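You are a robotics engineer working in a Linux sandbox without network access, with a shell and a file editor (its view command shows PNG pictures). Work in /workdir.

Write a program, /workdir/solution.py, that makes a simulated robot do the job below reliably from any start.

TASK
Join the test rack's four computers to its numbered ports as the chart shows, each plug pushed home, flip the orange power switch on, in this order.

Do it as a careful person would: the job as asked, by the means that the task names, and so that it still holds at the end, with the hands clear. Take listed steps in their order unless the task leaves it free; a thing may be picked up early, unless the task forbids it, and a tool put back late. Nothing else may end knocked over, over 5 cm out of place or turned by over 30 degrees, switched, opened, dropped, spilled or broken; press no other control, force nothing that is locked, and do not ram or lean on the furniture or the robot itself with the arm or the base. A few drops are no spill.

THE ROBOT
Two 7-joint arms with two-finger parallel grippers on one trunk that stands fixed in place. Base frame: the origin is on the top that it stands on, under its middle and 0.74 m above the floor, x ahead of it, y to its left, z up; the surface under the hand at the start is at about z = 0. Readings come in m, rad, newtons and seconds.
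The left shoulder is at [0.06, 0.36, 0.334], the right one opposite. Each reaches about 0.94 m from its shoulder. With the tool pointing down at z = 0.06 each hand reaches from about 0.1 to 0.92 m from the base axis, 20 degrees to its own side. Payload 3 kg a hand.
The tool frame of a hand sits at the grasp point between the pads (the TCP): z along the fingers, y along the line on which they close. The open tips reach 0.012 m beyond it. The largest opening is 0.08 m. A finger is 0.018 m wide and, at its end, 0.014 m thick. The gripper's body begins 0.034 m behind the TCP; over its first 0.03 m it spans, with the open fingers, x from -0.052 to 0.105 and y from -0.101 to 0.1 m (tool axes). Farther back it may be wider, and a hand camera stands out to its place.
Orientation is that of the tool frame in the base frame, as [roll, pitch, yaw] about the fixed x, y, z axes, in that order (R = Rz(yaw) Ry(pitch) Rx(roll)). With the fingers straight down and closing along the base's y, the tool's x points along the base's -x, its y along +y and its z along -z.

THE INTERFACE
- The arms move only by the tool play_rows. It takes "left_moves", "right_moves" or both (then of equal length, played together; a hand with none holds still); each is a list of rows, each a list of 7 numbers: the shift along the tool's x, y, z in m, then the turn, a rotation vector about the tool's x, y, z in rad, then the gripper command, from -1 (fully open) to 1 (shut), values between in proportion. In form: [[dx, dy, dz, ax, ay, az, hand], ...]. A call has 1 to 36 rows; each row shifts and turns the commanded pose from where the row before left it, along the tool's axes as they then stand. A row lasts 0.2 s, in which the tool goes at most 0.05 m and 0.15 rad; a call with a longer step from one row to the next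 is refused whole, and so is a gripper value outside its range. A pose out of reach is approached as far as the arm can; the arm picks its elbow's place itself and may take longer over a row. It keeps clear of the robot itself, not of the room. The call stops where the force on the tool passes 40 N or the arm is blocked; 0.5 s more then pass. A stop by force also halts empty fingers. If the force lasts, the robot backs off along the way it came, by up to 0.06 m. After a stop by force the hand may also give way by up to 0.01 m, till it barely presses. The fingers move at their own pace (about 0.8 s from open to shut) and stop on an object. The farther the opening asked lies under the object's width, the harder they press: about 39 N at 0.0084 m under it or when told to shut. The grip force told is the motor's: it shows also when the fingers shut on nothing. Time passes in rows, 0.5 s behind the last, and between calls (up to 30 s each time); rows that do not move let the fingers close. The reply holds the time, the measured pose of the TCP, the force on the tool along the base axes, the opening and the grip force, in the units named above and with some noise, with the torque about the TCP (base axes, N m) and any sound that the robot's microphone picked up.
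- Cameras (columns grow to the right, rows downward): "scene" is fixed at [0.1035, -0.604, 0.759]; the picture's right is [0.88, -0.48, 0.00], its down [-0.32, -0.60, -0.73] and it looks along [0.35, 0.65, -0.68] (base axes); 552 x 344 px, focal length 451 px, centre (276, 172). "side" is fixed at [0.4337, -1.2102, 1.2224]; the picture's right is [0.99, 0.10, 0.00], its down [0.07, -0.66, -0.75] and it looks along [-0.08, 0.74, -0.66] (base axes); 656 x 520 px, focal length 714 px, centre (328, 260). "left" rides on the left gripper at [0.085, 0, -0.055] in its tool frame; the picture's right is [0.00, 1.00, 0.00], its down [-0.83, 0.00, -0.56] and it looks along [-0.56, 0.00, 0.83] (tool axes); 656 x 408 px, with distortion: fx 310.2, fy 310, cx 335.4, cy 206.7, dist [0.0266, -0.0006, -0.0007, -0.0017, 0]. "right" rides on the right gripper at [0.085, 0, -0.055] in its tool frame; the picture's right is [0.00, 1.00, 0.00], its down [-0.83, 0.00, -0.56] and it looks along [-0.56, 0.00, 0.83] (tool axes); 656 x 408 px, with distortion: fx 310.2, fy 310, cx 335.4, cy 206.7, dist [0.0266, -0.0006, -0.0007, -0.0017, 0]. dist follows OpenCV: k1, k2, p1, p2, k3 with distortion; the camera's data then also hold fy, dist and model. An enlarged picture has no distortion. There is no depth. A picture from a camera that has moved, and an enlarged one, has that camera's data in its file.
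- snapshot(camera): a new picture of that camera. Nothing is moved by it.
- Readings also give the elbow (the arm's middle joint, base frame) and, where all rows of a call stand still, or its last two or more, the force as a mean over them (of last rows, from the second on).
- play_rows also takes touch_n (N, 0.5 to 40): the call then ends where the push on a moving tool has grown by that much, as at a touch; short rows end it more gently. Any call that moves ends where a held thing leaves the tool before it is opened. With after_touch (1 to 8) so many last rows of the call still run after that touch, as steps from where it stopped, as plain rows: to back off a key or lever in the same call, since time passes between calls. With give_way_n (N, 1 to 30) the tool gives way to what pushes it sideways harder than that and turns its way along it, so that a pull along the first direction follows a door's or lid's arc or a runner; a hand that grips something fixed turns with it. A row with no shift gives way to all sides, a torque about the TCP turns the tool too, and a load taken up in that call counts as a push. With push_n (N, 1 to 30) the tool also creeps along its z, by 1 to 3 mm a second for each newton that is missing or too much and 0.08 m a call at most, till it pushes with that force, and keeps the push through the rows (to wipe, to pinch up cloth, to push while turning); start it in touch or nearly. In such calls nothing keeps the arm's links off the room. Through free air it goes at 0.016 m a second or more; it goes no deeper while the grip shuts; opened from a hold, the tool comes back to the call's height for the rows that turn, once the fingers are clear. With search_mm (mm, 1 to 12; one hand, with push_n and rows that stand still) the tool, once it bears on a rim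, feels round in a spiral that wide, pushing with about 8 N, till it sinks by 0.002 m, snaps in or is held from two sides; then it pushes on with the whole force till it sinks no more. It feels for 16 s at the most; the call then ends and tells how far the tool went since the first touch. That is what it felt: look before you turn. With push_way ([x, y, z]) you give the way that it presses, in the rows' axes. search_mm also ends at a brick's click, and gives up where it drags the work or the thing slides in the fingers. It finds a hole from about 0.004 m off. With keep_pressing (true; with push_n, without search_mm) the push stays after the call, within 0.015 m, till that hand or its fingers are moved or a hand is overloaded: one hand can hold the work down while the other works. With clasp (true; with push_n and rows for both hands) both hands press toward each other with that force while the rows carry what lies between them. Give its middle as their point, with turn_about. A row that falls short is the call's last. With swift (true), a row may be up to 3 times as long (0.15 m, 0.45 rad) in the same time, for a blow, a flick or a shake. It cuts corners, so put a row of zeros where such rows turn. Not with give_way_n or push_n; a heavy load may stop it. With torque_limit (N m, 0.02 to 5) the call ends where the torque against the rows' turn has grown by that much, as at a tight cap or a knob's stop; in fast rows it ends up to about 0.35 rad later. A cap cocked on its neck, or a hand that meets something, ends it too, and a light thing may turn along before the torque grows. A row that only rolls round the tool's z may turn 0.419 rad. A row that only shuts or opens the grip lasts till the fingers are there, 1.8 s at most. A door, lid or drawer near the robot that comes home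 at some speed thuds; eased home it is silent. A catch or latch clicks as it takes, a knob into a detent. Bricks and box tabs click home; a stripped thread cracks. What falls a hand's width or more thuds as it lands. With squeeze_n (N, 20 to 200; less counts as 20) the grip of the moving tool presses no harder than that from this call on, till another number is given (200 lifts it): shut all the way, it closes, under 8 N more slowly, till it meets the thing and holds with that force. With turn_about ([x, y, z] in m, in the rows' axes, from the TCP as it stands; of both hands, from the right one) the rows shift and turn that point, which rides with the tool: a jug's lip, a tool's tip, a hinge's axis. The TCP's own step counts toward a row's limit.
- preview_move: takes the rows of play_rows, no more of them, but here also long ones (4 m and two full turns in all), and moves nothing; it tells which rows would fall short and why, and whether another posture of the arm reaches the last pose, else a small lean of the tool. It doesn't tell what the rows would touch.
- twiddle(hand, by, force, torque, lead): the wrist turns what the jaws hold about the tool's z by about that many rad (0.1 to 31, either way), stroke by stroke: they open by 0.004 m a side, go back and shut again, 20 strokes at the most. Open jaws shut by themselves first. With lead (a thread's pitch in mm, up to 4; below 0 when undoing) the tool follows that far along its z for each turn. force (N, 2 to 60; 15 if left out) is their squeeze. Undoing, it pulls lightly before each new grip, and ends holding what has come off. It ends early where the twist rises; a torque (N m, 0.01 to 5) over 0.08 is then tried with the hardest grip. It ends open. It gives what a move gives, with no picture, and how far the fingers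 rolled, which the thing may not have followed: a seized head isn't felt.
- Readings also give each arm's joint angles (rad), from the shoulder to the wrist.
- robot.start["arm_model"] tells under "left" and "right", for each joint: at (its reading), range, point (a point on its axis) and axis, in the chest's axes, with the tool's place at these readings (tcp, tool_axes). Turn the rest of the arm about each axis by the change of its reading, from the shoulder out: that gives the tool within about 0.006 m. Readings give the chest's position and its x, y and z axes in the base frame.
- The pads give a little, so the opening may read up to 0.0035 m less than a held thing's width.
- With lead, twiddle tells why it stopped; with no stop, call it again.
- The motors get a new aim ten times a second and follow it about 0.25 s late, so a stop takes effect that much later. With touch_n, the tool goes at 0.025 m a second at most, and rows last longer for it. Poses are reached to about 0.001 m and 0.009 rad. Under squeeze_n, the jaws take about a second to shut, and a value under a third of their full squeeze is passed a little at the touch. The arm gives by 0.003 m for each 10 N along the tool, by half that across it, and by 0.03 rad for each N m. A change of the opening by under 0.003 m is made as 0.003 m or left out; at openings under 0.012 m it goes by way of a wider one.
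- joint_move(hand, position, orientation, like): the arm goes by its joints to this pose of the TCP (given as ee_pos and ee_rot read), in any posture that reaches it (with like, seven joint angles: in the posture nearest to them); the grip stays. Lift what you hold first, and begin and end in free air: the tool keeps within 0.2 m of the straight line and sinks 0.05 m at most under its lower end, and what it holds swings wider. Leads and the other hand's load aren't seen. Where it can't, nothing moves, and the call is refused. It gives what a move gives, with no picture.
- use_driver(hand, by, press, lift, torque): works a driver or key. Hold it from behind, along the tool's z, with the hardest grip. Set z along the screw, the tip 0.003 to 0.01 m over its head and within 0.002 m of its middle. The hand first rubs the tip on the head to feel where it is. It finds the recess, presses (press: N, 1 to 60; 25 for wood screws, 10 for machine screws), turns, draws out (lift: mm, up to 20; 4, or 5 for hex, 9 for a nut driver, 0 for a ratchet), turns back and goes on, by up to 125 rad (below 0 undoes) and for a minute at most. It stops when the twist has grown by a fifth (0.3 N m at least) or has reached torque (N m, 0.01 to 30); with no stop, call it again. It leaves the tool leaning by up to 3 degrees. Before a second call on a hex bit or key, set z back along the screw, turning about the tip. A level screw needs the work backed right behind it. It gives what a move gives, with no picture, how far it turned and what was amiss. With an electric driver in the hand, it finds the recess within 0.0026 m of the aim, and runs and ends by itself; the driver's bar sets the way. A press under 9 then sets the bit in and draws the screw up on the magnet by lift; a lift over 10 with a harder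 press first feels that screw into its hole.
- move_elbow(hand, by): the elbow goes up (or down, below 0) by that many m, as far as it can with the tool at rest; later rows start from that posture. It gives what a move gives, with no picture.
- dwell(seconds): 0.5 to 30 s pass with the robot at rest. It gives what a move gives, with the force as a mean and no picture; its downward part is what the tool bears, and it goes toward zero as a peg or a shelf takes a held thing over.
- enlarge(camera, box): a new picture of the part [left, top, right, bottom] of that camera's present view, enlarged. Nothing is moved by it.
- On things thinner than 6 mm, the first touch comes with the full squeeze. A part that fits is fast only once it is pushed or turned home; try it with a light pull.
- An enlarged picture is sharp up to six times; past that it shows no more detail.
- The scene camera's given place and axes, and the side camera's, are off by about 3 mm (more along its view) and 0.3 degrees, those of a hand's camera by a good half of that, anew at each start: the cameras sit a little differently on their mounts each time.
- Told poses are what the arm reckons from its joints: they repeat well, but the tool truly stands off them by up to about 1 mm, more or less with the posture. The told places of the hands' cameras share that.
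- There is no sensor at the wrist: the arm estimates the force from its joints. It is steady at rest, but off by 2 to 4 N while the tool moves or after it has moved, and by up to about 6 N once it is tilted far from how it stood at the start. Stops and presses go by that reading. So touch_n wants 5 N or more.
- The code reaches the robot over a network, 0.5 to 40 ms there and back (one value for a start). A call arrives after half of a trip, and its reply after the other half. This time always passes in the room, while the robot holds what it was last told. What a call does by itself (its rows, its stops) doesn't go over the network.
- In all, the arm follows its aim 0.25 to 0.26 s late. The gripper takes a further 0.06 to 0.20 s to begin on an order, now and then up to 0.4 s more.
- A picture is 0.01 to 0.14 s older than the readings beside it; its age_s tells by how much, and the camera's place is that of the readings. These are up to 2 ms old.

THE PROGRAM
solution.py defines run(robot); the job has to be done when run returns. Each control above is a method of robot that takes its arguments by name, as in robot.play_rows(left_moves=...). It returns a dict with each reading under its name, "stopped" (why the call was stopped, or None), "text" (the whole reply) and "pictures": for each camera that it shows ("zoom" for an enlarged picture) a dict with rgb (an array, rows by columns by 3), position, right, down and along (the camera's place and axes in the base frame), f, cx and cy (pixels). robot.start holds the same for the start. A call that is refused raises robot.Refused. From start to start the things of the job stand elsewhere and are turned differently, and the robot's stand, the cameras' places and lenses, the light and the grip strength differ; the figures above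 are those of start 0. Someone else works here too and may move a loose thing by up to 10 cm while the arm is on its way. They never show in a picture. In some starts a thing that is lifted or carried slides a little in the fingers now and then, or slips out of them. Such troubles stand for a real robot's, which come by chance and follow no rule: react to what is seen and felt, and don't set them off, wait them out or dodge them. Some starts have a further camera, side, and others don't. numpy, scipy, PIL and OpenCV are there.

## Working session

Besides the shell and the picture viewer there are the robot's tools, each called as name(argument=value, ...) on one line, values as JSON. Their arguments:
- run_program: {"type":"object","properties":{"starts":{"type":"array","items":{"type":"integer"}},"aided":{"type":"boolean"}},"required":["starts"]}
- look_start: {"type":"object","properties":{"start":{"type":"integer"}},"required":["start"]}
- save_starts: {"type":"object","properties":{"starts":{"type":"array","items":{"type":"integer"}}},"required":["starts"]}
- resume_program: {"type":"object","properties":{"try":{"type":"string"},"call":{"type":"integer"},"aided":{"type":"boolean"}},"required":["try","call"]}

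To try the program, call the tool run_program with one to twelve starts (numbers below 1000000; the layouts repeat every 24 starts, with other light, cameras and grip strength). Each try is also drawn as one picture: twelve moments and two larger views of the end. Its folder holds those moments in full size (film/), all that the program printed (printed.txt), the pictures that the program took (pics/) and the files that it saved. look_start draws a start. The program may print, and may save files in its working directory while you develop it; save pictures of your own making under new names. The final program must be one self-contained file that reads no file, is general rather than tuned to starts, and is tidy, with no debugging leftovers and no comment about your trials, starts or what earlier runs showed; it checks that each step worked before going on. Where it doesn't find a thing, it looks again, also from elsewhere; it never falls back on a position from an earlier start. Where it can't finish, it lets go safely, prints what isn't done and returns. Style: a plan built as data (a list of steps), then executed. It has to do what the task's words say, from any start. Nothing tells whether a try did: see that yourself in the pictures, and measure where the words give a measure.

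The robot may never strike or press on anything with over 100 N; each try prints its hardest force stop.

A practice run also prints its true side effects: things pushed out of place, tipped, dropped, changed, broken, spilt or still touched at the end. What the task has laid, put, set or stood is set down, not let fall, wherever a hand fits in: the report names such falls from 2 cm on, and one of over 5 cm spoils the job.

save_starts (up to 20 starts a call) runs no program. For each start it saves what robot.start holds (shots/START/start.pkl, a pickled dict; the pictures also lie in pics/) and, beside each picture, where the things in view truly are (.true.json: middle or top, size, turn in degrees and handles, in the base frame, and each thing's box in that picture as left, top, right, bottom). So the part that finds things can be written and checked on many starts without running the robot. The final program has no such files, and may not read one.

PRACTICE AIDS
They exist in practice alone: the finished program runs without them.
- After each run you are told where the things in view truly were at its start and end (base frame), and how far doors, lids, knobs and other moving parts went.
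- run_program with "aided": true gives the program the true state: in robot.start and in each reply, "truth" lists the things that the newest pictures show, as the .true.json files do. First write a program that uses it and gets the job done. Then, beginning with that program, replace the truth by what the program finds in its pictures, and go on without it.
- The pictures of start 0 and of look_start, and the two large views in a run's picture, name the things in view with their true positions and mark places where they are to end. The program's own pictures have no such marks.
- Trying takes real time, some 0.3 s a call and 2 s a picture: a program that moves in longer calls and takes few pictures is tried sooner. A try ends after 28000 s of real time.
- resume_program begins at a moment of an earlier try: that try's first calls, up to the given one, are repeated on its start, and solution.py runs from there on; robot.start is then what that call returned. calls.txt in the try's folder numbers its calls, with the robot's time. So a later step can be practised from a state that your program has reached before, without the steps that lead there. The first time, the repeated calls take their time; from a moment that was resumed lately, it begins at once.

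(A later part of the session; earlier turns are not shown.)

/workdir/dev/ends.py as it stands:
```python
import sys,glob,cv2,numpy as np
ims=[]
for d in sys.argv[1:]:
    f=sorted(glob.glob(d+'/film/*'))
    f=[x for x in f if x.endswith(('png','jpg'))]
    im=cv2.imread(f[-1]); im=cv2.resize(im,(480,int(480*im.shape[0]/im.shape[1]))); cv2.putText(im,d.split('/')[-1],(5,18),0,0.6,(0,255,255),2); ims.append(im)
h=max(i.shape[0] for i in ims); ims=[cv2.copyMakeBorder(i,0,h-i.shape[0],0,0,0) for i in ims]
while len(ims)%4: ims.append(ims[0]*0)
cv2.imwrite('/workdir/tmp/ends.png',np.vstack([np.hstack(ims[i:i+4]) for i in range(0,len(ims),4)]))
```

```bash
cd /workdir && sed -n 1500,1770p solution.py
```

```text
    def plug_in(self, colour, jack):
        if any(arm.heard_pop for arm in self.arms):
            self.secure_plugs(HOME_GAP)
        for _ in range(7):
            if jack not in self.seated:
                self.bring(jack, *self.choose_plug(colour, jack))
        if jack not in self.seated:
            raise Trouble(f"the {colour} plug does not come to lie with its contacts up")

    def bring(self, jack, plug, plugs, way):
        """Take a plug to its jack and insert it; one whose contacts are not on top is turned over instead."""
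        arm, postures, grasp = way
        self.take(plug, *way)
        on_edge = arm.opening < FLAT_WIDTHS[0]
        held = None if on_edge else self.present(plug.colour, jack, grasp, postures[1])
        if held:
            self.insert(plug.colour, jack, *held)
            return
        spot = open_spot(plug, plugs, self.rack)
        self.set_down_at = self.set_down_at[0] + (spot - plug.place) * [1, 1, 0], self.set_down_at[1]
        plugs = self.loose_plugs([plug.colour])
        plug = min(plugs, key=lambda other: (other.colour != plug.colour, np.linalg.norm(other.place - spot)))
        if on_edge or plug.colour not in self.roll_sense:
            self.roll_sense[plug.colour] = self.contacts_side(plug)
        self.turn_over(plug, plugs, spot, self.roll_sense[plug.colour])

    def present(self, colour, jack, grasp, posture):
        """Hold the plug before its jack and see how it sits: its middle and axes, or None if it is rolled."""
        arm, axes, above_plug = self.arm, self.rack.axes, self.set_down_at[0][2] - PLUG_HEIGHT / 2
        arm.travel(*self.hand_at(jack, grasp, -STAND_OFF, CARRY_HEIGHT), self.room, slack=0.015, like=posture)
        arm.line(*self.hand_at(jack, grasp, -STAND_OFF, JACK_HEIGHT + above_plug))
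        arm.rest()
        if arm.opening < 0.006:
            raise Trouble(f"the {colour} plug has slipped out of the fingers")
        middle = arm.place + (0.008 * np.sin(grasp.tilt) - grasp.ahead) * self.rack.inward - above_plug * UP
        view = arm.look_closer(middle, 300)
        held = held_plug(view, colour, middle, axes)
        if held is None and arm.opening > FLAT_WIDTHS[1]:
            return None
        if held is None and Sight(view).likeness(colour, middle[None], axes[None])[0] > 0.85:
            return (middle, axes) if shows_gold(view, middle, axes) else None
        pitch = np.inf if held is None else abs(held[1][2, 0])
        if pitch > 0.2 + 0.05 * self.failures or abs(held[0][2] - middle[2]) > 0.008 + 0.02 * pitch:
            raise Trouble(f"the {colour} plug does not sit in the fingers as it should")
        return held

    def turn_over(self, plug, plugs, spot, sense):
        """Roll a plug a quarter turn, which twists its cable, and let it down as far rolled as the hand can."""
        heading = self.rack.heading
        way = self.best_way(plug, plugs, lambda grasp: (
            (raised(spot), grasp.axes(heading)) if grasp.ahead < 0.005 else None), [self.arms[sense > 0]])
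        if not way:
            raise Trouble(f"the {plug.colour} plug cannot be turned over")
        arm, postures, grasp = way
        self.take(plug, *way)
        arm.travel(raised(spot), grasp.axes(heading), self.room, slack=0.015, like=postures[1])
        for roll, gap in ((0.5, 0.05), (1.0, 0.035), (1.55, 0.03), (1.0, 0.03), (0.62, 0.025)):
            arm.line(*rolled_pose(spot, heading, grasp, sense * roll, gap))
        arm.line(arm.aim - 0.015 * UP, step=0.005, touch_n=8)
        self.set_down_at = None
        arm.set_opening(0.04)
        arm.line(arm.aim - 0.02 * arm.aim_axes[:, 2] + 0.03 * UP)
        arm.line(arm.aim + 0.02 * UP, grasp.axes(heading))

    def contacts_side(self, plug):
        """Look at one flank of a plug's nose: 1 if its contacts face left, else -1."""
        arm, poses = self.arm, []
        for side, heading in product((1, -1), (plug.heading, plug.heading + np.pi)):
            pose = plug.points(CONTACTS[0], 0.13 * side) + 0.055 * level(heading) + 0.12 * UP, tool_axes(heading, -0.42)
            poses.append((min((cost for cost, _ in arm.linkage.postures(*pose)), default=np.inf), side, pose))
        _, side, pose = min(poses, key=lambda item: item[0])
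        arm.travel(*pose, self.room)
        view = arm.look_closer(plug.place, 180)
        return side if shows_gold(view, Sight(view).fit(plug).place - 0.003 * UP, turn(plug.heading * UP)) else -side

    def insert(self, colour, jack, middle, plug_axes):
        """Line the held plug up with the jack and push it home; one that does not latch is drawn out again."""
        arm, rack = self.arm, self.rack
        nose = arm.axes.T @ (middle + NOSE_TIP * plug_axes[:, 0] - arm.place)
        error = turn_between(plug_axes, rack.axes)
        for share in np.linspace(1, 0, 11):
            axes = turn(share * error) @ arm.axes
            place = rack.jack(jack) - axes @ nose
            if ((1 - share) * np.linalg.norm(error) < 0.06
                    and Room(rack).clearance(place + SEATED_DEPTH * rack.inward, axes, PLUG_WIDTH) > 0):
                break
        else:
            raise Trouble(f"the {colour} plug sits badly in the fingers")
        arm.line(place - 0.02 * rack.inward, axes, step=0.01)
        arm.line(place - 0.005 * rack.inward, step=0.008)
        arm.latched = False
        try:
            arm.line(place + 0.004 * rack.inward, step=0.002, touch_n=7)
            home = self.push_home(nose)
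        except Trouble:
            home = arm.latched
        for _ in range(3):
            if not home and self.depth_of(nose) > -0.01:
                arm.line(arm.aim - (self.depth_of(nose) + 0.02) * rack.inward, step=0.002)
        if self.depth_of(nose) <= -0.01:
            raise Trouble(f"the {colour} plug did not go home")
        self.seated[jack] = colour
        self.release()

    def depth_of(self, nose):
        """How far a point that rides with the tool is behind the rack's face."""
        return self.rack.local(self.arm.place + self.arm.axes @ nose)[0]

    def push_home(self, nose):
        """Push the held plug, harder and rocking if need be; tells whether its latch has snapped in."""
        arm, rack = self.arm, self.rack
        inward = (arm.axes.T @ rack.inward).tolist()
        arm.rest(3, push_n=22, search_mm=4, push_way=inward)
        if not arm.latched:
            arm.rest(3, push_n=30, search_mm=5, push_way=inward)
        for axis, step in ((rack.left, 0.02), (UP, 0.01)):
            if not arm.latched and self.depth_of(nose) > 0.003:
                spin = step * arm.axes.T @ axis
                arm.play([[0, 0, 0, *(sign * spin).tolist(), arm.grip] for sign in [-1] * 4 + [1] * 8 + [-1] * 4],
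                         push_n=24, push_way=inward, turn_about=nose.tolist())
                arm.rest(3, push_n=24, search_mm=1, push_way=inward)
        return arm.latched and self.depth_of(nose) > SEATED_DEPTH / 2

    def release(self):
        """Open round a plug that sits in its jack, and leave it upward."""
        arm, self.set_down_at = self.arm, None
        arm.set_opening(0.018)
        arm.line(arm.aim + 0.022 * UP, step=0.008)
        arm.line(arm.aim - 0.025 * self.rack.inward + 0.005 * UP)

    def review_jacks(self):
        """See how far each plug is from being home; a jack counts as empty again if no picture shows its plug."""
        self.use(self.arms[0])
        arm, rack, gaps = self.arm, self.rack, {}
        for (depth, height), jacks in product(((0.02, 0.17), (-0.02, 0.2)), JACK_GROUPS):
            unseen = [jack for jack in jacks if jack in self.seated and jack not in gaps]
            if unseen:
                sideways = JACK_SIDEWAYS[list(jacks)].mean()
                place = rack.point(depth, sideways / (2 + self.failures), height + 0.02 * self.failures)
                arm.travel(place, tool_axes(rack.heading, -0.1), self.room)
                arm.set_opening(0.08)
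                sight = Sight(arm.look_closer(rack.point(-0.015, sideways, JACK_HEIGHT), 330))
                seen = {jack: sight.standing_out(self.seated[jack], rack, jack) for jack in unseen}
                gaps.update({jack: gap for jack, gap in seen.items() if gap is not None})
        self.seated = {jack: self.seated[jack] for jack in gaps}
        for arm in self.arms:
            arm.heard_pop = False
        return gaps

    def secure_plugs(self, allowed):
        """Push in again the plugs that stand out further than allowed; tells whether there were none."""
        doubtful = {jack: gap for jack, gap in self.review_jacks().items() if gap > allowed}
        for jack, gap in doubtful.items():
            self.push_again(jack, gap)
        return not doubtful

    def check_plugs(self):
        """See that every plug is home; push in again or plug in anew those that are not."""
        for allowed in (HOME_GAP if self.failures else SURE_GAP, HOME_GAP, HOME_GAP):
            for colour, jacks in self.wiring.items():
                for jack in jacks:
                    self.plug_in(colour, jack)
            if self.secure_plugs(allowed) and len(self.seated) == 2 * len(self.wiring):
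                return
        raise Trouble("not all plugs show as home")

    def push_again(self, jack, gap):
        """Grip a plug that stands out of its jack, and push it home."""
        nose = self.rack.point(SEATED_DEPTH - gap, JACK_SIDEWAYS[jack], JACK_HEIGHT)
        place = nose - 0.026 * self.rack.inward + 0.0105 * UP
        poses = [(place, tool_axes(self.rack.heading, 0.05) @ turn(spin * UP)) for spin in (0, np.pi)]
        _, arm, _, axes = min(((*self.easiest(pose, pose, 0), pose[1]) for pose in poses), key=lambda way: way[0])
        self.use(arm)
        arm.set_opening(0.019)
        arm.travel(place + 0.03 * UP, axes, self.room)
        arm.line(place, step=0.003, touch_n=7)
        arm.set_opening(0)
        arm.latched = gap < LATCH_PLAY
        try:
            self.push_home(arm.axes.T @ (nose - arm.place))
        finally:
            self.release()

    # The switch

    def spot_switch(self):
        """Depth and sideways place of the orange knob on the rack's top."""
        rack, size, scale = self.rack, (500, 160), 5e-4
        self.arm.travel(rack.point(-0.04, 0, 0.24), tool_axes(rack.heading, -0.1), self.room)
        self.arm.set_opening(0.08)
        view, middle = self.arm.look(), rack.point(0.04, 0, SWITCH_TOP - 0.005)
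        top = view.flatten(view.rgb.astype(np.float32), middle, -rack.left, -rack.inward, size, scale)
        hue, saturation, _ = cv2.split(cv2.cvtColor(cv2.GaussianBlur(top, (0, 0), 2), cv2.COLOR_RGB2HSV))
        knob = np.argwhere((abs(hue - 26) < 14) & (saturation > 0.5))
        if len(knob) < 200:
            raise Trouble("the orange switch is not to be seen")
        row, column = (np.median(knob, 0) - np.array(size[::-1]) / 2) * scale
        return rack.local(middle - column * rack.left - row * rack.inward)[:2]

    def switch_on(self):
        """Slide the orange switch over with the shut fingers, and see that it has gone over."""
        arm, rack = self.arm, self.rack
        depth, sideways = self.spot_switch()
        if depth < SWITCH_MIDWAY:
            arm.set_opening(0)
            arm.travel(rack.point(depth - 0.026, sideways, 0.135), tool_axes(rack.heading), self.room)
            arm.line(rack.point(depth - 0.024, sideways, RACK_TOP + 0.0155), step=0.008, touch_n=8)
            arm.line(arm.aim + 0.029 * rack.inward, step=0.003, touch_n=12)
            arm.line(arm.aim - 0.006 * rack.inward + 0.04 * UP)
            if self.spot_switch()[0] < SWITCH_MIDWAY:
                raise Trouble("the switch has not gone over")


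@dataclass
class Step:
    name: str
    action: callable
    arguments: tuple = ()
    can_wait: bool = False


def preparation(job):
    return [Step("get ready", job.get_ready), Step("locate the rack", job.locate_rack),
            Step("read the chart", job.read_wiring)]


def patching(job):
    """All computers' ends first: a lead with a loose end stays out to the side, off the other plugs."""
    ends = [Step(f"plug the {colour} lead into its {end}", job.plug_in, (colour, jacks[number]))
            for number, end in enumerate(("computer", "port")) for colour, jacks in job.wiring.items()]
    early = [replace(step, action=job.plug_in_early) for step in reversed(ends[2:4])]
    first_round = [replace(step, can_wait=True) for step in (*early, Step("make room", job.make_room), *ends)]
    return [*first_round, *ends, Step("check the plugs", job.check_plugs), Step("switch on", job.switch_on)]


def attempt(job, step):
    """Do one step, trying again after trouble; tells whether it was done."""
    for job.failures in range(ATTEMPTS):
        try:
            step.action(*step.arguments)
            return True
        except SETBACKS as trouble:
            print(f"{step.name}: {trouble}")
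        try:
            job.let_go()
        except Trouble as trouble:
            print(f"letting go: {trouble}")
    return False


def execute(job, steps):
    """Do the steps in turn; returns those that are left undone."""
    for number, step in enumerate(steps):
        if not attempt(job, step) and not step.can_wait:
            return steps[number:]
    return []


def run(robot):
    job = Job(robot)
    undone = execute(job, preparation(job)) or execute(job, patching(job))
    undone += execute(job, [Step("move the hand clear", job.park)])
    if undone:
        print("Not done:", "; ".join(step.name for step in undone))
```

run_program(starts=[312,313,314,315,316,317,318,319,320,321,322,323])

```text
start 312: the program ran to its end; ended at 601 s after 406 calls; force stops 0; side effects: none; picture: runs/060_start312/film.png
truly, at the start (base frame, m): red patch lead middle [0.223, 0.263, 0.003]; red plug middle [0.197, 0.14, 0.006], turned 176.0 degrees; red plug middle [0.24, 0.135, 0.006], turned 179.0 degrees; yellow patch lead middle [0.282, 0.273, 0.004]; yellow plug middle [0.336, 0.154, 0.006], turned -146.0 degrees; yellow plug middle [0.37, 0.183, 0.006], turned -151.0 degrees; green patch lead middle [0.185, -0.142, 0.003]; green plug middle [0.184, -0.014, 0.006], turned -9.0 degrees; green plug middle [0.227, -0.021, 0.006], turned -9.0 degrees; blue patch lead middle [0.27, -0.153, 0.003]; blue plug middle [0.297, -0.027, 0.006], turned -22.0 degrees; blue plug middle [0.338, -0.044, 0.006], turned -22.0 degrees; orange power switch middle [0.436, -0.021, 0.089], slid to 0.0 (shut 0.0, open 0.016); patch chart middle [0.644, -0.033, 0.187], turned -91.0 degrees
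truly, at the end (base frame, m): red patch lead middle [0.299, 0.151, 0.033]; red plug middle [0.404, 0.017, 0.049], turned -90.0 degrees; red plug middle [0.405, 0.281, 0.048], turned -90.0 degrees; yellow patch lead middle [0.305, 0.207, 0.03]; yellow plug middle [0.404, 0.145, 0.048], turned -90.0 degrees; yellow plug middle [0.404, 0.211, 0.048], turned -90.0 degrees; green patch lead middle [0.293, -0.035, 0.029]; green plug middle [0.404, 0.081, 0.048], turned -90.0 degrees; green plug middle [0.404, -0.151, 0.048], turned -90.0 degrees; blue patch lead middle [0.281, -0.051, 0.024]; blue plug middle [0.404, -0.015, 0.049], turned -89.0 degrees; blue plug middle [0.404, -0.081, 0.048], turned -90.0 degrees; orange power switch middle [0.452, -0.021, 0.089], slid to 0.016 (shut 0.0, open 0.016)
truly, parts that move: orange power switch slides from 0 (shut) to 16 (open) mm: 0 at the start, 0 to 16 on the way, 16 at the end

start 313: the program ran to its end; ended at 472 s after 283 calls; force stops 0; side effects: none; picture: runs/060_start313/film.png
truly, at the start (base frame, m): red patch lead middle [0.212, 0.261, 0.003]; red plug middle [0.23, 0.134, 0.006], turned -162.0 degrees; red plug middle [0.272, 0.148, 0.006], turned -162.0 degrees; yellow patch lead middle [0.369, 0.263, 0.003]; yellow plug middle [0.316, 0.148, 0.006], turned 162.0 degrees; yellow plug middle [0.357, 0.134, 0.006], turned 161.0 degrees; green patch lead middle [0.237, -0.203, 0.003]; green plug middle [0.196, -0.084, 0.006], turned 11.0 degrees; green plug middle [0.239, -0.073, 0.006], turned 10.0 degrees; blue patch lead middle [0.332, -0.18, 0.003]; blue plug middle [0.33, -0.056, 0.006], turned -24.0 degrees; blue plug middle [0.371, -0.074, 0.006], turned -24.0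 degrees; orange power switch middle [0.436, -0.021, 0.089], slid to 0.0 (shut 0.0, open 0.016); patch chart middle [0.641, 0.123, 0.187], turned -90.0 degrees
truly, at the end (base frame, m): red patch lead middle [0.3, 0.149, 0.026]; red plug middle [0.404, 0.017, 0.048], turned -90.0 degrees; red plug middle [0.404, 0.281, 0.048], turned -90.0 degrees; yellow patch lead middle [0.281, 0.169, 0.026]; yellow plug middle [0.404, 0.145, 0.048], turned -90.0 degrees; yellow plug middle [0.404, 0.211, 0.048], turned -90.0 degrees; green patch lead middle [0.294, -0.035, 0.026]; green plug middle [0.404, 0.081, 0.048], turned -90.0 degrees; green plug middle [0.404, -0.15, 0.048], turned -91.0 degrees; blue patch lead middle [0.295, -0.079, 0.024]; blue plug middle [0.404, -0.015, 0.048], turned -90.0 degrees; blue plug middle [0.404, -0.081, 0.048], turned -90.0 degrees; orange power switch middle [0.452, -0.021, 0.089], slid to 0.016 (shut 0.0, open 0.016)
truly, parts that move: orange power switch slides from 0 (shut) to 16 (open) mm: 0 at the start, 0 to 16 on the way, 16 at the end

start 314: the program ran to its end; ended at 431 s after 283 calls; force stops 0; side effects: none; picture: runs/060_start314/film.png
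truly, at the start (base frame, m): red patch lead middle [0.279, 0.27, 0.003]; red plug middle [0.199, 0.17, 0.006], turned 151.0 degrees; red plug middle [0.237, 0.148, 0.006], turned 151.0 degrees; yellow patch lead middle [0.367, 0.256, 0.003]; yellow plug middle [0.307, 0.148, 0.006], turned 154.0 degrees; yellow plug middle [0.346, 0.128, 0.006], turned 154.0 degrees; green patch lead middle [0.214, -0.166, 0.003]; green plug middle [0.19, -0.04, 0.006], turned 1.0 degrees; green plug middle [0.234, -0.04, 0.006], turned 1.0 degrees; blue patch lead middle [0.361, -0.064, 0.003]; blue plug middle [0.337, 0.062, 0.006], turned 1.0 degrees; blue plug middle [0.381, 0.063, 0.006], turned 1.0 degrees; orange power switch middle [0.436, -0.021, 0.089], slid to 0.0 (shut 0.0, open 0.016); patch chart middle [0.619, 0.062, 0.187], turned -90.0 degrees; air station hood middle [0.325, -0.32, 0.032], turned -90.0 degrees; scrap tray middle [0.44, -0.412, 0.011], turned -90.0 degrees
truly, at the end (base frame, m): red patch lead middle [0.299, 0.149, 0.031]; red plug middle [0.404, 0.017, 0.049], turned -90.0 degrees; red plug middle [0.404, 0.281, 0.048], turned -90.0 degrees; yellow patch lead middle [0.283, 0.169, 0.023]; yellow plug middle [0.404, 0.145, 0.048], turned -90.0 degrees; yellow plug middle [0.404, 0.211, 0.048], turned -90.0 degrees; green patch lead middle [0.293, -0.035, 0.029]; green plug middle [0.404, 0.081, 0.049], turned -90.0 degrees; green plug middle [0.405, -0.151, 0.048], turned -90.0 degrees; blue patch lead middle [0.281, -0.05, 0.025]; blue plug middle [0.404, -0.015, 0.049], turned -90.0 degrees; blue plug middle [0.404, -0.081, 0.048], turned -90.0 degrees; orange power switch middle [0.452, -0.021, 0.089], slid to 0.016 (shut 0.0, open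 0.016)
truly, parts that move: orange power switch slides from 0 (shut) to 16 (open) mm: 0 at the start, 0 to 16 on the way, 16 at the end

start 315: the program ran to its end; ended at 460 s after 291 calls; force stops 0; side effects: none; picture: runs/060_start315/film.png
truly, at the start (base frame, m): red patch lead middle [0.233, 0.209, 0.003]; red plug middle [0.168, 0.098, 0.006], turned 159.0 degrees; red plug middle [0.21, 0.083, 0.006], turned 159.0 degrees; yellow patch lead middle [0.384, 0.301, 0.003]; yellow plug middle [0.317, 0.194, 0.006], turned 154.0 degrees; yellow plug middle [0.356, 0.175, 0.006], turned 154.0 degrees; green patch lead middle [0.295, -0.202, 0.008]; green plug middle [0.279, -0.087, 0.006], turned -2.0 degrees; green plug middle [0.322, -0.089, 0.006], turned -3.0 degrees; blue patch lead middle [0.281, -0.075, 0.003]; blue plug middle [0.282, 0.054, 0.006], turned -10.0 degrees; blue plug middle [0.325, 0.046, 0.006], turned -10.0 degrees; orange power switch middle [0.436, -0.021, 0.089], slid to 0.0 (shut 0.0, open 0.016); patch chart middle [0.618, -0.032, 0.187], turned -91.0 degrees
truly, at the end (base frame, m): red patch lead middle [0.299, 0.149, 0.03]; red plug middle [0.404, 0.017, 0.048], turned -90.0 degrees; red plug middle [0.405, 0.281, 0.048], turned -90.0 degrees; yellow patch lead middle [0.281, 0.18, 0.023]; yellow plug middle [0.404, 0.145, 0.048], turned -90.0 degrees; yellow plug middle [0.404, 0.211, 0.048], turned -90.0 degrees; green patch lead middle [0.297, -0.037, 0.025]; green plug middle [0.404, 0.081, 0.048], turned -90.0 degrees; green plug middle [0.404, -0.151, 0.048], turned -90.0 degrees; blue patch lead middle [0.283, -0.062, 0.023]; blue plug middle [0.404, -0.015, 0.048], turned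 -90.0 degrees; blue plug middle [0.404, -0.081, 0.048], turned -90.0 degrees; orange power switch middle [0.452, -0.021, 0.089], slid to 0.016 (shut 0.0, open 0.016)
truly, parts that move: orange power switch slides from 0 (shut) to 16 (open) mm: 0 at the start, 0 to 16 on the way, 16 at the end
make room: a move fell short

start 316: the program ran to its end; ended at 686 s after 420 calls; force stops 0; side effects: none; picture: runs/060_start316/film.png
truly, at the start (base frame, m): red patch lead middle [0.283, 0.244, 0.003]; red plug middle [0.217, 0.134, 0.006], turned 159.0 degrees; red plug middle [0.258, 0.118, 0.006], turned 159.0 degrees; yellow patch lead middle [0.371, 0.264, 0.003]; yellow plug middle [0.335, 0.141, 0.006], turned 174.0 degrees; yellow plug middle [0.379, 0.136, 0.006], turned 174.0 degrees; green patch lead middle [0.352, -0.208, 0.008]; green plug middle [0.34, -0.097, 0.006], turned -5.0 degrees; green plug middle [0.384, -0.101, 0.006], turned -5.0 degrees; blue patch lead middle [0.301, -0.118, 0.003]; blue plug middle [0.287, 0.009, 0.006], turned -3.0 degrees; blue plug middle [0.331, 0.007, 0.006], turned -3.0 degrees; orange power switch middle [0.436, -0.021, 0.089], slid to 0.0 (shut 0.0, open 0.016); patch chart middle [0.616, 0.089, 0.187], turned -89.0 degrees
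truly, at the end (base frame, m): red patch lead middle [0.299, 0.149, 0.03]; red plug middle [0.404, 0.017, 0.048], turned -90.0 degrees; red plug middle [0.404, 0.281, 0.048], turned -90.0 degrees; yellow patch lead middle [0.281, 0.182, 0.024]; yellow plug middle [0.404, 0.145, 0.048], turned -90.0 degrees; yellow plug middle [0.404, 0.211, 0.048], turned -90.0 degrees; green patch lead middle [0.301, -0.041, 0.023]; green plug middle [0.404, 0.081, 0.048], turned -89.0 degrees; green plug middle [0.404, -0.151, 0.048], turned -90.0 degrees; blue patch lead middle [0.293, -0.085, 0.023]; blue plug middle [0.404, -0.015, 0.048], turned -89.0 degrees; blue plug middle [0.404, -0.081, 0.048], turned -90.0 degrees; orange power switch middle [0.452, -0.021, 0.089], slid to 0.016 (shut 0.0, open 0.016)
truly, parts that move: orange power switch slides from 0 (shut) to 16 (open) mm: 0 at the start, 0 to 16 on the way, 16 at the end

start 317: the program ran to its end; ended at 398 s after 266 calls; force stops 0; side effects: none; picture: runs/060_start317/film.png
truly, at the start (base frame, m): red patch lead middle [0.274, 0.275, 0.003]; red plug middle [0.219, 0.16, 0.006], turned 164.0 degrees; red plug middle [0.261, 0.148, 0.006], turned 164.0 degrees; yellow patch lead middle [0.368, 0.335, 0.003]; yellow plug middle [0.308, 0.224, 0.006], turned 158.0 degrees; yellow plug middle [0.349, 0.208, 0.006], turned 158.0 degrees; green patch lead middle [0.216, -0.076, 0.003]; green plug middle [0.177, 0.046, 0.006], turned 8.0 degrees; green plug middle [0.22, 0.052, 0.006], turned 8.0 degrees; blue patch lead middle [0.317, -0.001, 0.003]; blue plug middle [0.309, 0.127, 0.006], turned -6.0 degrees; blue plug middle [0.353, 0.123, 0.006], turned -6.0 degrees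; orange power switch middle [0.436, 0.029, 0.089], slid to 0.0 (shut 0.0, open 0.016); patch chart middle [0.635, 0.086, 0.187], turned -94.0 degrees; air station hood middle [0.325, -0.27, 0.032], turned -90.0 degrees
truly, at the end (base frame, m): red patch lead middle [0.3, 0.198, 0.027]; red plug middle [0.404, 0.067, 0.049], turned -90.0 degrees; red plug middle [0.404, 0.331, 0.048], turned -90.0 degrees; yellow patch lead middle [0.282, 0.219, 0.025]; yellow plug middle [0.404, 0.195, 0.048], turned -90.0 degrees; yellow plug middle [0.404, 0.261, 0.048], turned -90.0 degrees; green patch lead middle [0.293, 0.015, 0.029]; green plug middle [0.404, 0.131, 0.048], turned -90.0 degrees; green plug middle [0.404, -0.101, 0.048], turned -90.0 degrees; blue patch lead middle [0.281, -0.001, 0.024]; blue plug middle [0.404, 0.035, 0.048], turned -89.0 degrees; blue plug middle [0.404, -0.031, 0.048], turned -90.0 degrees; orange power switch middle [0.452, 0.029, 0.089], slid to 0.016 (shut 0.0, open 0.016)
truly, parts that move: orange power switch slides from 0 (shut) to 16 (open) mm: 0 at the start, 0 to 16 on the way, 16 at the end

start 318: the program ran to its end; ended at 496 s after 305 calls; force stops 0; side effects: none; picture: runs/060_start318/film.png
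truly, at the start (base frame, m): red patch lead middle [0.139, 0.14, 0.003]; red plug middle [0.175, 0.017, 0.006], turned -154.0 degrees; red plug middle [0.214, 0.037, 0.006], turned -154.0 degrees; yellow patch lead middle [0.383, 0.167, 0.003]; yellow plug middle [0.34, 0.05, 0.006], turned 162.0 degrees; yellow plug middle [0.382, 0.037, 0.006], turned 162.0 degrees; green patch lead middle [0.246, -0.238, 0.003]; green plug middle [0.197, -0.124, 0.006], turned 21.0 degrees; green plug middle [0.238, -0.108, 0.006], turned 21.0 degrees; blue patch lead middle [0.335, -0.184, 0.003]; blue plug middle [0.286, -0.065, 0.006], turned 13.0 degrees; blue plug middle [0.329, -0.056, 0.006], turned 13.0 degrees; orange power switch middle [0.436, -0.071, 0.089], slid to 0.0 (shut 0.0, open 0.016); patch chart middle [0.607, -0.003, 0.187], turned -92.0 degrees
truly, at the end (base frame, m): red patch lead middle [0.298, 0.099, 0.031]; red plug middle [0.404, -0.033, 0.048], turned -90.0 degrees; red plug middle [0.405, 0.231, 0.048], turned -90.0 degrees; yellow patch lead middle [0.282, 0.115, 0.024]; yellow plug middle [0.405, 0.095, 0.048], turned -90.0 degrees; yellow plug middle [0.404, 0.161, 0.048], turned -90.0 degrees; green patch lead middle [0.293, -0.081, 0.029]; green plug middle [0.404, 0.031, 0.048], turned -90.0 degrees; green plug middle [0.404, -0.201, 0.048], turned -90.0 degrees; blue patch lead middle [0.281, -0.101, 0.025]; blue plug middle [0.404, -0.065, 0.048], turned -89.0 degrees; blue plug middle [0.404, -0.131, 0.048], turned -90.0 degrees; orange power switch middle [0.452, -0.071, 0.089], slid to 0.016 (shut 0.0, open 0.016)
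truly, parts that move: orange power switch slides from 0 (shut) to 16 (open) mm: 0 at the start, 0 to 16 on the way, 16 at the end

start 319: the program ran to its end; ended at 542 s after 348 calls; force stops 0; side effects: none; picture: runs/060_start319/film.png
truly, at the start (base frame, m): red patch lead middle [0.292, 0.329, 0.003]; red plug middle [0.248, 0.209, 0.006], turned 170.0 degrees; red plug middle [0.291, 0.201, 0.006], turned 170.0 degrees; yellow patch lead middle [0.32, 0.221, 0.003]; yellow plug middle [0.27, 0.105, 0.006], turned 166.0 degrees; yellow plug middle [0.313, 0.094, 0.006], turned 166.0 degrees; green patch lead middle [0.265, -0.089, 0.003]; green plug middle [0.222, 0.031, 0.006], turned 10.0 degrees; green plug middle [0.265, 0.039, 0.006], turned 10.0 degrees; blue patch lead middle [0.319, -0.171, 0.004]; blue plug middle [0.292, -0.048, 0.006], turned 3.0 degrees; blue plug middle [0.336, -0.046, 0.006], turned 3.0 degrees; orange power switch middle [0.436, -0.021, 0.089], slid to 0.0 (shut 0.0, open 0.016); patch chart middle [0.639, 0.107, 0.187], turned -90.0 degrees; air station hood middle [0.325, -0.32, 0.032], turned -90.0 degrees; air station base middle [0.325, -0.32, 0.024], turned -90.0 degrees
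truly, at the end (base frame, m): red patch lead middle [0.3, 0.149, 0.028]; red plug middle [0.404, 0.017, 0.049], turned -90.0 degrees; red plug middle [0.404, 0.281, 0.048], turned -90.0 degrees; yellow patch lead middle [0.283, 0.183, 0.024]; yellow plug middle [0.404, 0.145, 0.048], turned -90.0 degrees; yellow plug middle [0.404, 0.211, 0.048], turned -90.0 degrees; green patch lead middle [0.294, -0.033, 0.027]; green plug middle [0.404, 0.081, 0.049], turned -90.0 degrees; green plug middle [0.404, -0.151, 0.048], turned -90.0 degrees; blue patch lead middle [0.291, -0.037, 0.025]; blue plug middle [0.404, -0.015, 0.049], turned -89.0 degrees; blue plug middle [0.404, -0.081, 0.048], turned -90.0 degrees; orange power switch middle [0.452, -0.021, 0.089], slid to 0.016 (shut 0.0, open 0.016)
truly, parts that move: orange power switch slides from 0 (shut) to 16 (open) mm: 0 at the start, 0 to 16 on the way, 16 at the end

start 320: the program ran to its end; ended at 485 s after 309 calls; force stops 0; side effects: none; picture: runs/060_start320/film.png
truly, at the start (base frame, m): red patch lead middle [0.255, 0.36, 0.003]; red plug middle [0.241, 0.233, 0.006], turned -177.0 degrees; red plug middle [0.285, 0.235, 0.006], turned -177.0 degrees; yellow patch lead middle [0.367, 0.363, 0.003]; yellow plug middle [0.329, 0.24, 0.006], turned 173.0 degrees; yellow plug middle [0.373, 0.235, 0.006], turned 173.0 degrees; green patch lead middle [0.24, -0.043, 0.003]; green plug middle [0.176, 0.068, 0.006], turned 20.0 degrees; green plug middle [0.217, 0.083, 0.006], turned 20.0 degrees; blue patch lead middle [0.381, 0.039, 0.003]; blue plug middle [0.335, 0.153, 0.006], turned 23.0 degrees; blue plug middle [0.375, 0.17, 0.006], turned 23.0 degrees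; orange power switch middle [0.436, 0.029, 0.089], slid to 0.0 (shut 0.0, open 0.016); patch chart middle [0.651, 0.055, 0.187], turned -89.0 degrees
truly, at the end (base frame, m): red patch lead middle [0.298, 0.199, 0.032]; red plug middle [0.404, 0.067, 0.048], turned -90.0 degrees; red plug middle [0.404, 0.331, 0.048], turned -90.0 degrees; yellow patch lead middle [0.281, 0.233, 0.024]; yellow plug middle [0.404, 0.195, 0.048], turned -90.0 degrees; yellow plug middle [0.404, 0.261, 0.048], turned -90.0 degrees; green patch lead middle [0.293, 0.015, 0.029]; green plug middle [0.404, 0.131, 0.049], turned -90.0 degrees; green plug middle [0.404, -0.101, 0.048], turned -90.0 degrees; blue patch lead middle [0.283, 0.02, 0.025]; blue plug middle [0.404, 0.035, 0.048], turned -90.0 degrees; blue plug middle [0.404, -0.031, 0.049], turned -90.0 degrees; orange power switch middle [0.452, 0.029, 0.089], slid to 0.016 (shut 0.0, open 0.016)
truly, parts that move: orange power switch slides from 0 (shut) to 16 (open) mm: 0 at the start, 0 to 16 on the way, 16 at the end

start 321: the program ran to its end; ended at 611 s after 383 calls; force stops 0; side effects: none; picture: runs/060_start321/film.png
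truly, at the start (base frame, m): red patch lead middle [0.264, 0.171, 0.003]; red plug middle [0.203, 0.059, 0.006], turned 161.0 degrees; red plug middle [0.245, 0.045, 0.006], turned 161.0 degrees; yellow patch lead middle [0.367, 0.19, 0.003]; yellow plug middle [0.311, 0.078, 0.006], turned 159.0 degrees; yellow plug middle [0.352, 0.062, 0.006], turned 159.0 degrees; green patch lead middle [0.255, -0.188, 0.003]; green plug middle [0.205, -0.07, 0.006], turned 13.0 degrees; green plug middle [0.248, -0.06, 0.006], turned 13.0 degrees; blue patch lead middle [0.322, -0.235, 0.013]; blue plug middle [0.323, -0.151, 0.006], turned 28.0 degrees; blue plug middle [0.362, -0.13, 0.006], turned 28.0 degrees; orange power switch middle [0.436, -0.071, 0.089], slid to 0.0 (shut 0.0, open 0.016); patch chart middle [0.619, 0.119, 0.187], turned -90.0 degrees; air station hood middle [0.325, -0.37, 0.032], turned -90.0 degrees; air station base middle [0.325, -0.37, 0.024], turned -90.0 degrees
truly, at the end (base frame, m): red patch lead middle [0.3, 0.099, 0.026]; red plug middle [0.405, -0.033, 0.048], turned -90.0 degrees; red plug middle [0.404, 0.231, 0.048], turned -90.0 degrees; yellow patch lead middle [0.283, 0.117, 0.025]; yellow plug middle [0.404, 0.095, 0.048], turned -90.0 degrees; yellow plug middle [0.405, 0.161, 0.048], turned -90.0 degrees; green patch lead middle [0.295, -0.084, 0.024]; green plug middle [0.404, 0.031, 0.048], turned -90.0 degrees; green plug middle [0.404, -0.201, 0.048], turned -90.0 degrees; blue patch lead middle [0.309, -0.106, 0.038]; blue plug middle [0.404, -0.065, 0.049], turned -90.0 degrees; blue plug middle [0.404, -0.131, 0.048], turned -90.0 degrees; orange power switch middle [0.452, -0.071, 0.089], slid to 0.016 (shut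 0.0, open 0.016)
truly, parts that move: orange power switch slides from 0 (shut) to 16 (open) mm: 0 at the start, 0 to 16 on the way, 16 at the end
plug the green lead into its port: the arm finds no way to that pose

start 322: the program ran to its end; ended at 641 s after 387 calls; force stops 0; side effects: none; picture: runs/060_start322/film.png
truly, at the start (base frame, m): red patch lead middle [0.289, 0.208, 0.003]; red plug middle [0.22, 0.1, 0.006], turned 158.0 degrees; red plug middle [0.261, 0.083, 0.006], turned 157.0 degrees; yellow patch lead middle [0.375, 0.224, 0.003]; yellow plug middle [0.333, 0.107, 0.006], turned 164.0 degrees; yellow plug middle [0.375, 0.094, 0.006], turned 164.0 degrees; green patch lead middle [0.159, -0.148, 0.003]; green plug middle [0.2, -0.027, 0.006], turned -29.0 degrees; green plug middle [0.239, -0.048, 0.006], turned -29.0 degrees; blue patch lead middle [0.329, -0.187, 0.003]; blue plug middle [0.309, -0.074, 0.006], turned -3.0 degrees; blue plug middle [0.353, -0.077, 0.006], turned -3.0 degrees; orange power switch middle [0.436, -0.021, 0.089], slid to 0.0 (shut 0.0, open 0.016); patch chart middle [0.625, 0.008, 0.187], turned -91.0 degrees
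truly, at the end (base frame, m): red patch lead middle [0.299, 0.15, 0.03]; red plug middle [0.404, 0.017, 0.048], turned -90.0 degrees; red plug middle [0.405, 0.281, 0.048], turned -90.0 degrees; yellow patch lead middle [0.283, 0.169, 0.023]; yellow plug middle [0.404, 0.145, 0.048], turned -90.0 degrees; yellow plug middle [0.405, 0.211, 0.048], turned -90.0 degrees; green patch lead middle [0.294, -0.035, 0.026]; green plug middle [0.404, 0.081, 0.048], turned -90.0 degrees; green plug middle [0.404, -0.151, 0.048], turned -90.0 degrees; blue patch lead middle [0.295, -0.054, 0.023]; blue plug middle [0.404, -0.015, 0.049], turned -89.0 degrees; blue plug middle [0.404, -0.081, 0.048], turned -90.0 degrees; orange power switch middle [0.452, -0.021, 0.089], slid to 0.016 (shut 0.0, open 0.016)
truly, parts that move: orange power switch slides from 0 (shut) to 16 (open) mm: 0 at the start, 0 to 16 on the way, 16 at the end

start 323: the program ran to its end; ended at 848 s after 500 calls; force stops 0; side effects: none; picture: runs/060_start323/film.png
truly, at the start (base frame, m): red patch lead middle [0.298, 0.287, 0.004]; red plug middle [0.219, 0.19, 0.006], turned 156.0 degrees; red plug middle [0.26, 0.162, 0.006], turned 156.0 degrees; yellow patch lead middle [0.327, 0.285, 0.004]; yellow plug middle [0.318, 0.158, 0.006], turned -173.0 degrees; yellow plug middle [0.361, 0.16, 0.006], turned -175.0 degrees; green patch lead middle [0.277, -0.029, 0.004]; green plug middle [0.194, 0.07, 0.006], turned 30.0 degrees; green plug middle [0.233, 0.09, 0.006], turned 29.0 degrees; blue patch lead middle [0.31, -0.084, 0.003]; blue plug middle [0.334, 0.05, 0.006], turned -20.0 degrees; blue plug middle [0.378, 0.017, 0.006], turned -16.0 degrees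; orange power switch middle [0.436, -0.021, 0.089], slid to 0.0 (shut 0.0, open 0.016); patch chart middle [0.642, 0.023, 0.187], turned -92.0 degrees
truly, at the end (base frame, m): red patch lead middle [0.305, 0.15, 0.029]; red plug middle [0.404, 0.017, 0.049], turned -90.0 degrees; red plug middle [0.404, 0.281, 0.048], turned -89.0 degrees; yellow patch lead middle [0.304, 0.184, 0.025]; yellow plug middle [0.404, 0.145, 0.048], turned -91.0 degrees; yellow plug middle [0.404, 0.211, 0.048], turned -90.0 degrees; green patch lead middle [0.298, -0.039, 0.029]; green plug middle [0.404, 0.081, 0.049], turned -89.0 degrees; green plug middle [0.404, -0.151, 0.048], turned -91.0 degrees; blue patch lead middle [0.3, -0.088, 0.024]; blue plug middle [0.404, -0.015, 0.048], turned -89.0 degrees; blue plug middle [0.404, -0.081, 0.048], turned -89.0 degrees; orange power switch middle [0.452, -0.021, 0.089], slid to 0.016 (shut 0.0, open 0.016)
truly, parts that move: orange power switch slides from 0 (shut) to 16 (open) mm: 0 at the start, 0 to 16 on the way, 16 at the end
```

```bash
cd /workdir && python dev/ends.py runs/060_* && ls runs/060_start323 runs/060_start323/film && cat runs/060_start3*/printed.txt
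```

```text
runs/060_start323:
calls.txt
film
film.png
pics
printed.txt
solution.py

runs/060_start323/film:
00_0s.png
01_37s.png
02_65s.png
03_102s.png
04_154s.png
05_193s.png
06_272s.png
07_341s.png
08_486s.png
09_670s.png
10_744s.png
11_848s.png
make room: a move fell short
plug the green lead into its port: the arm finds no way to that pose
```

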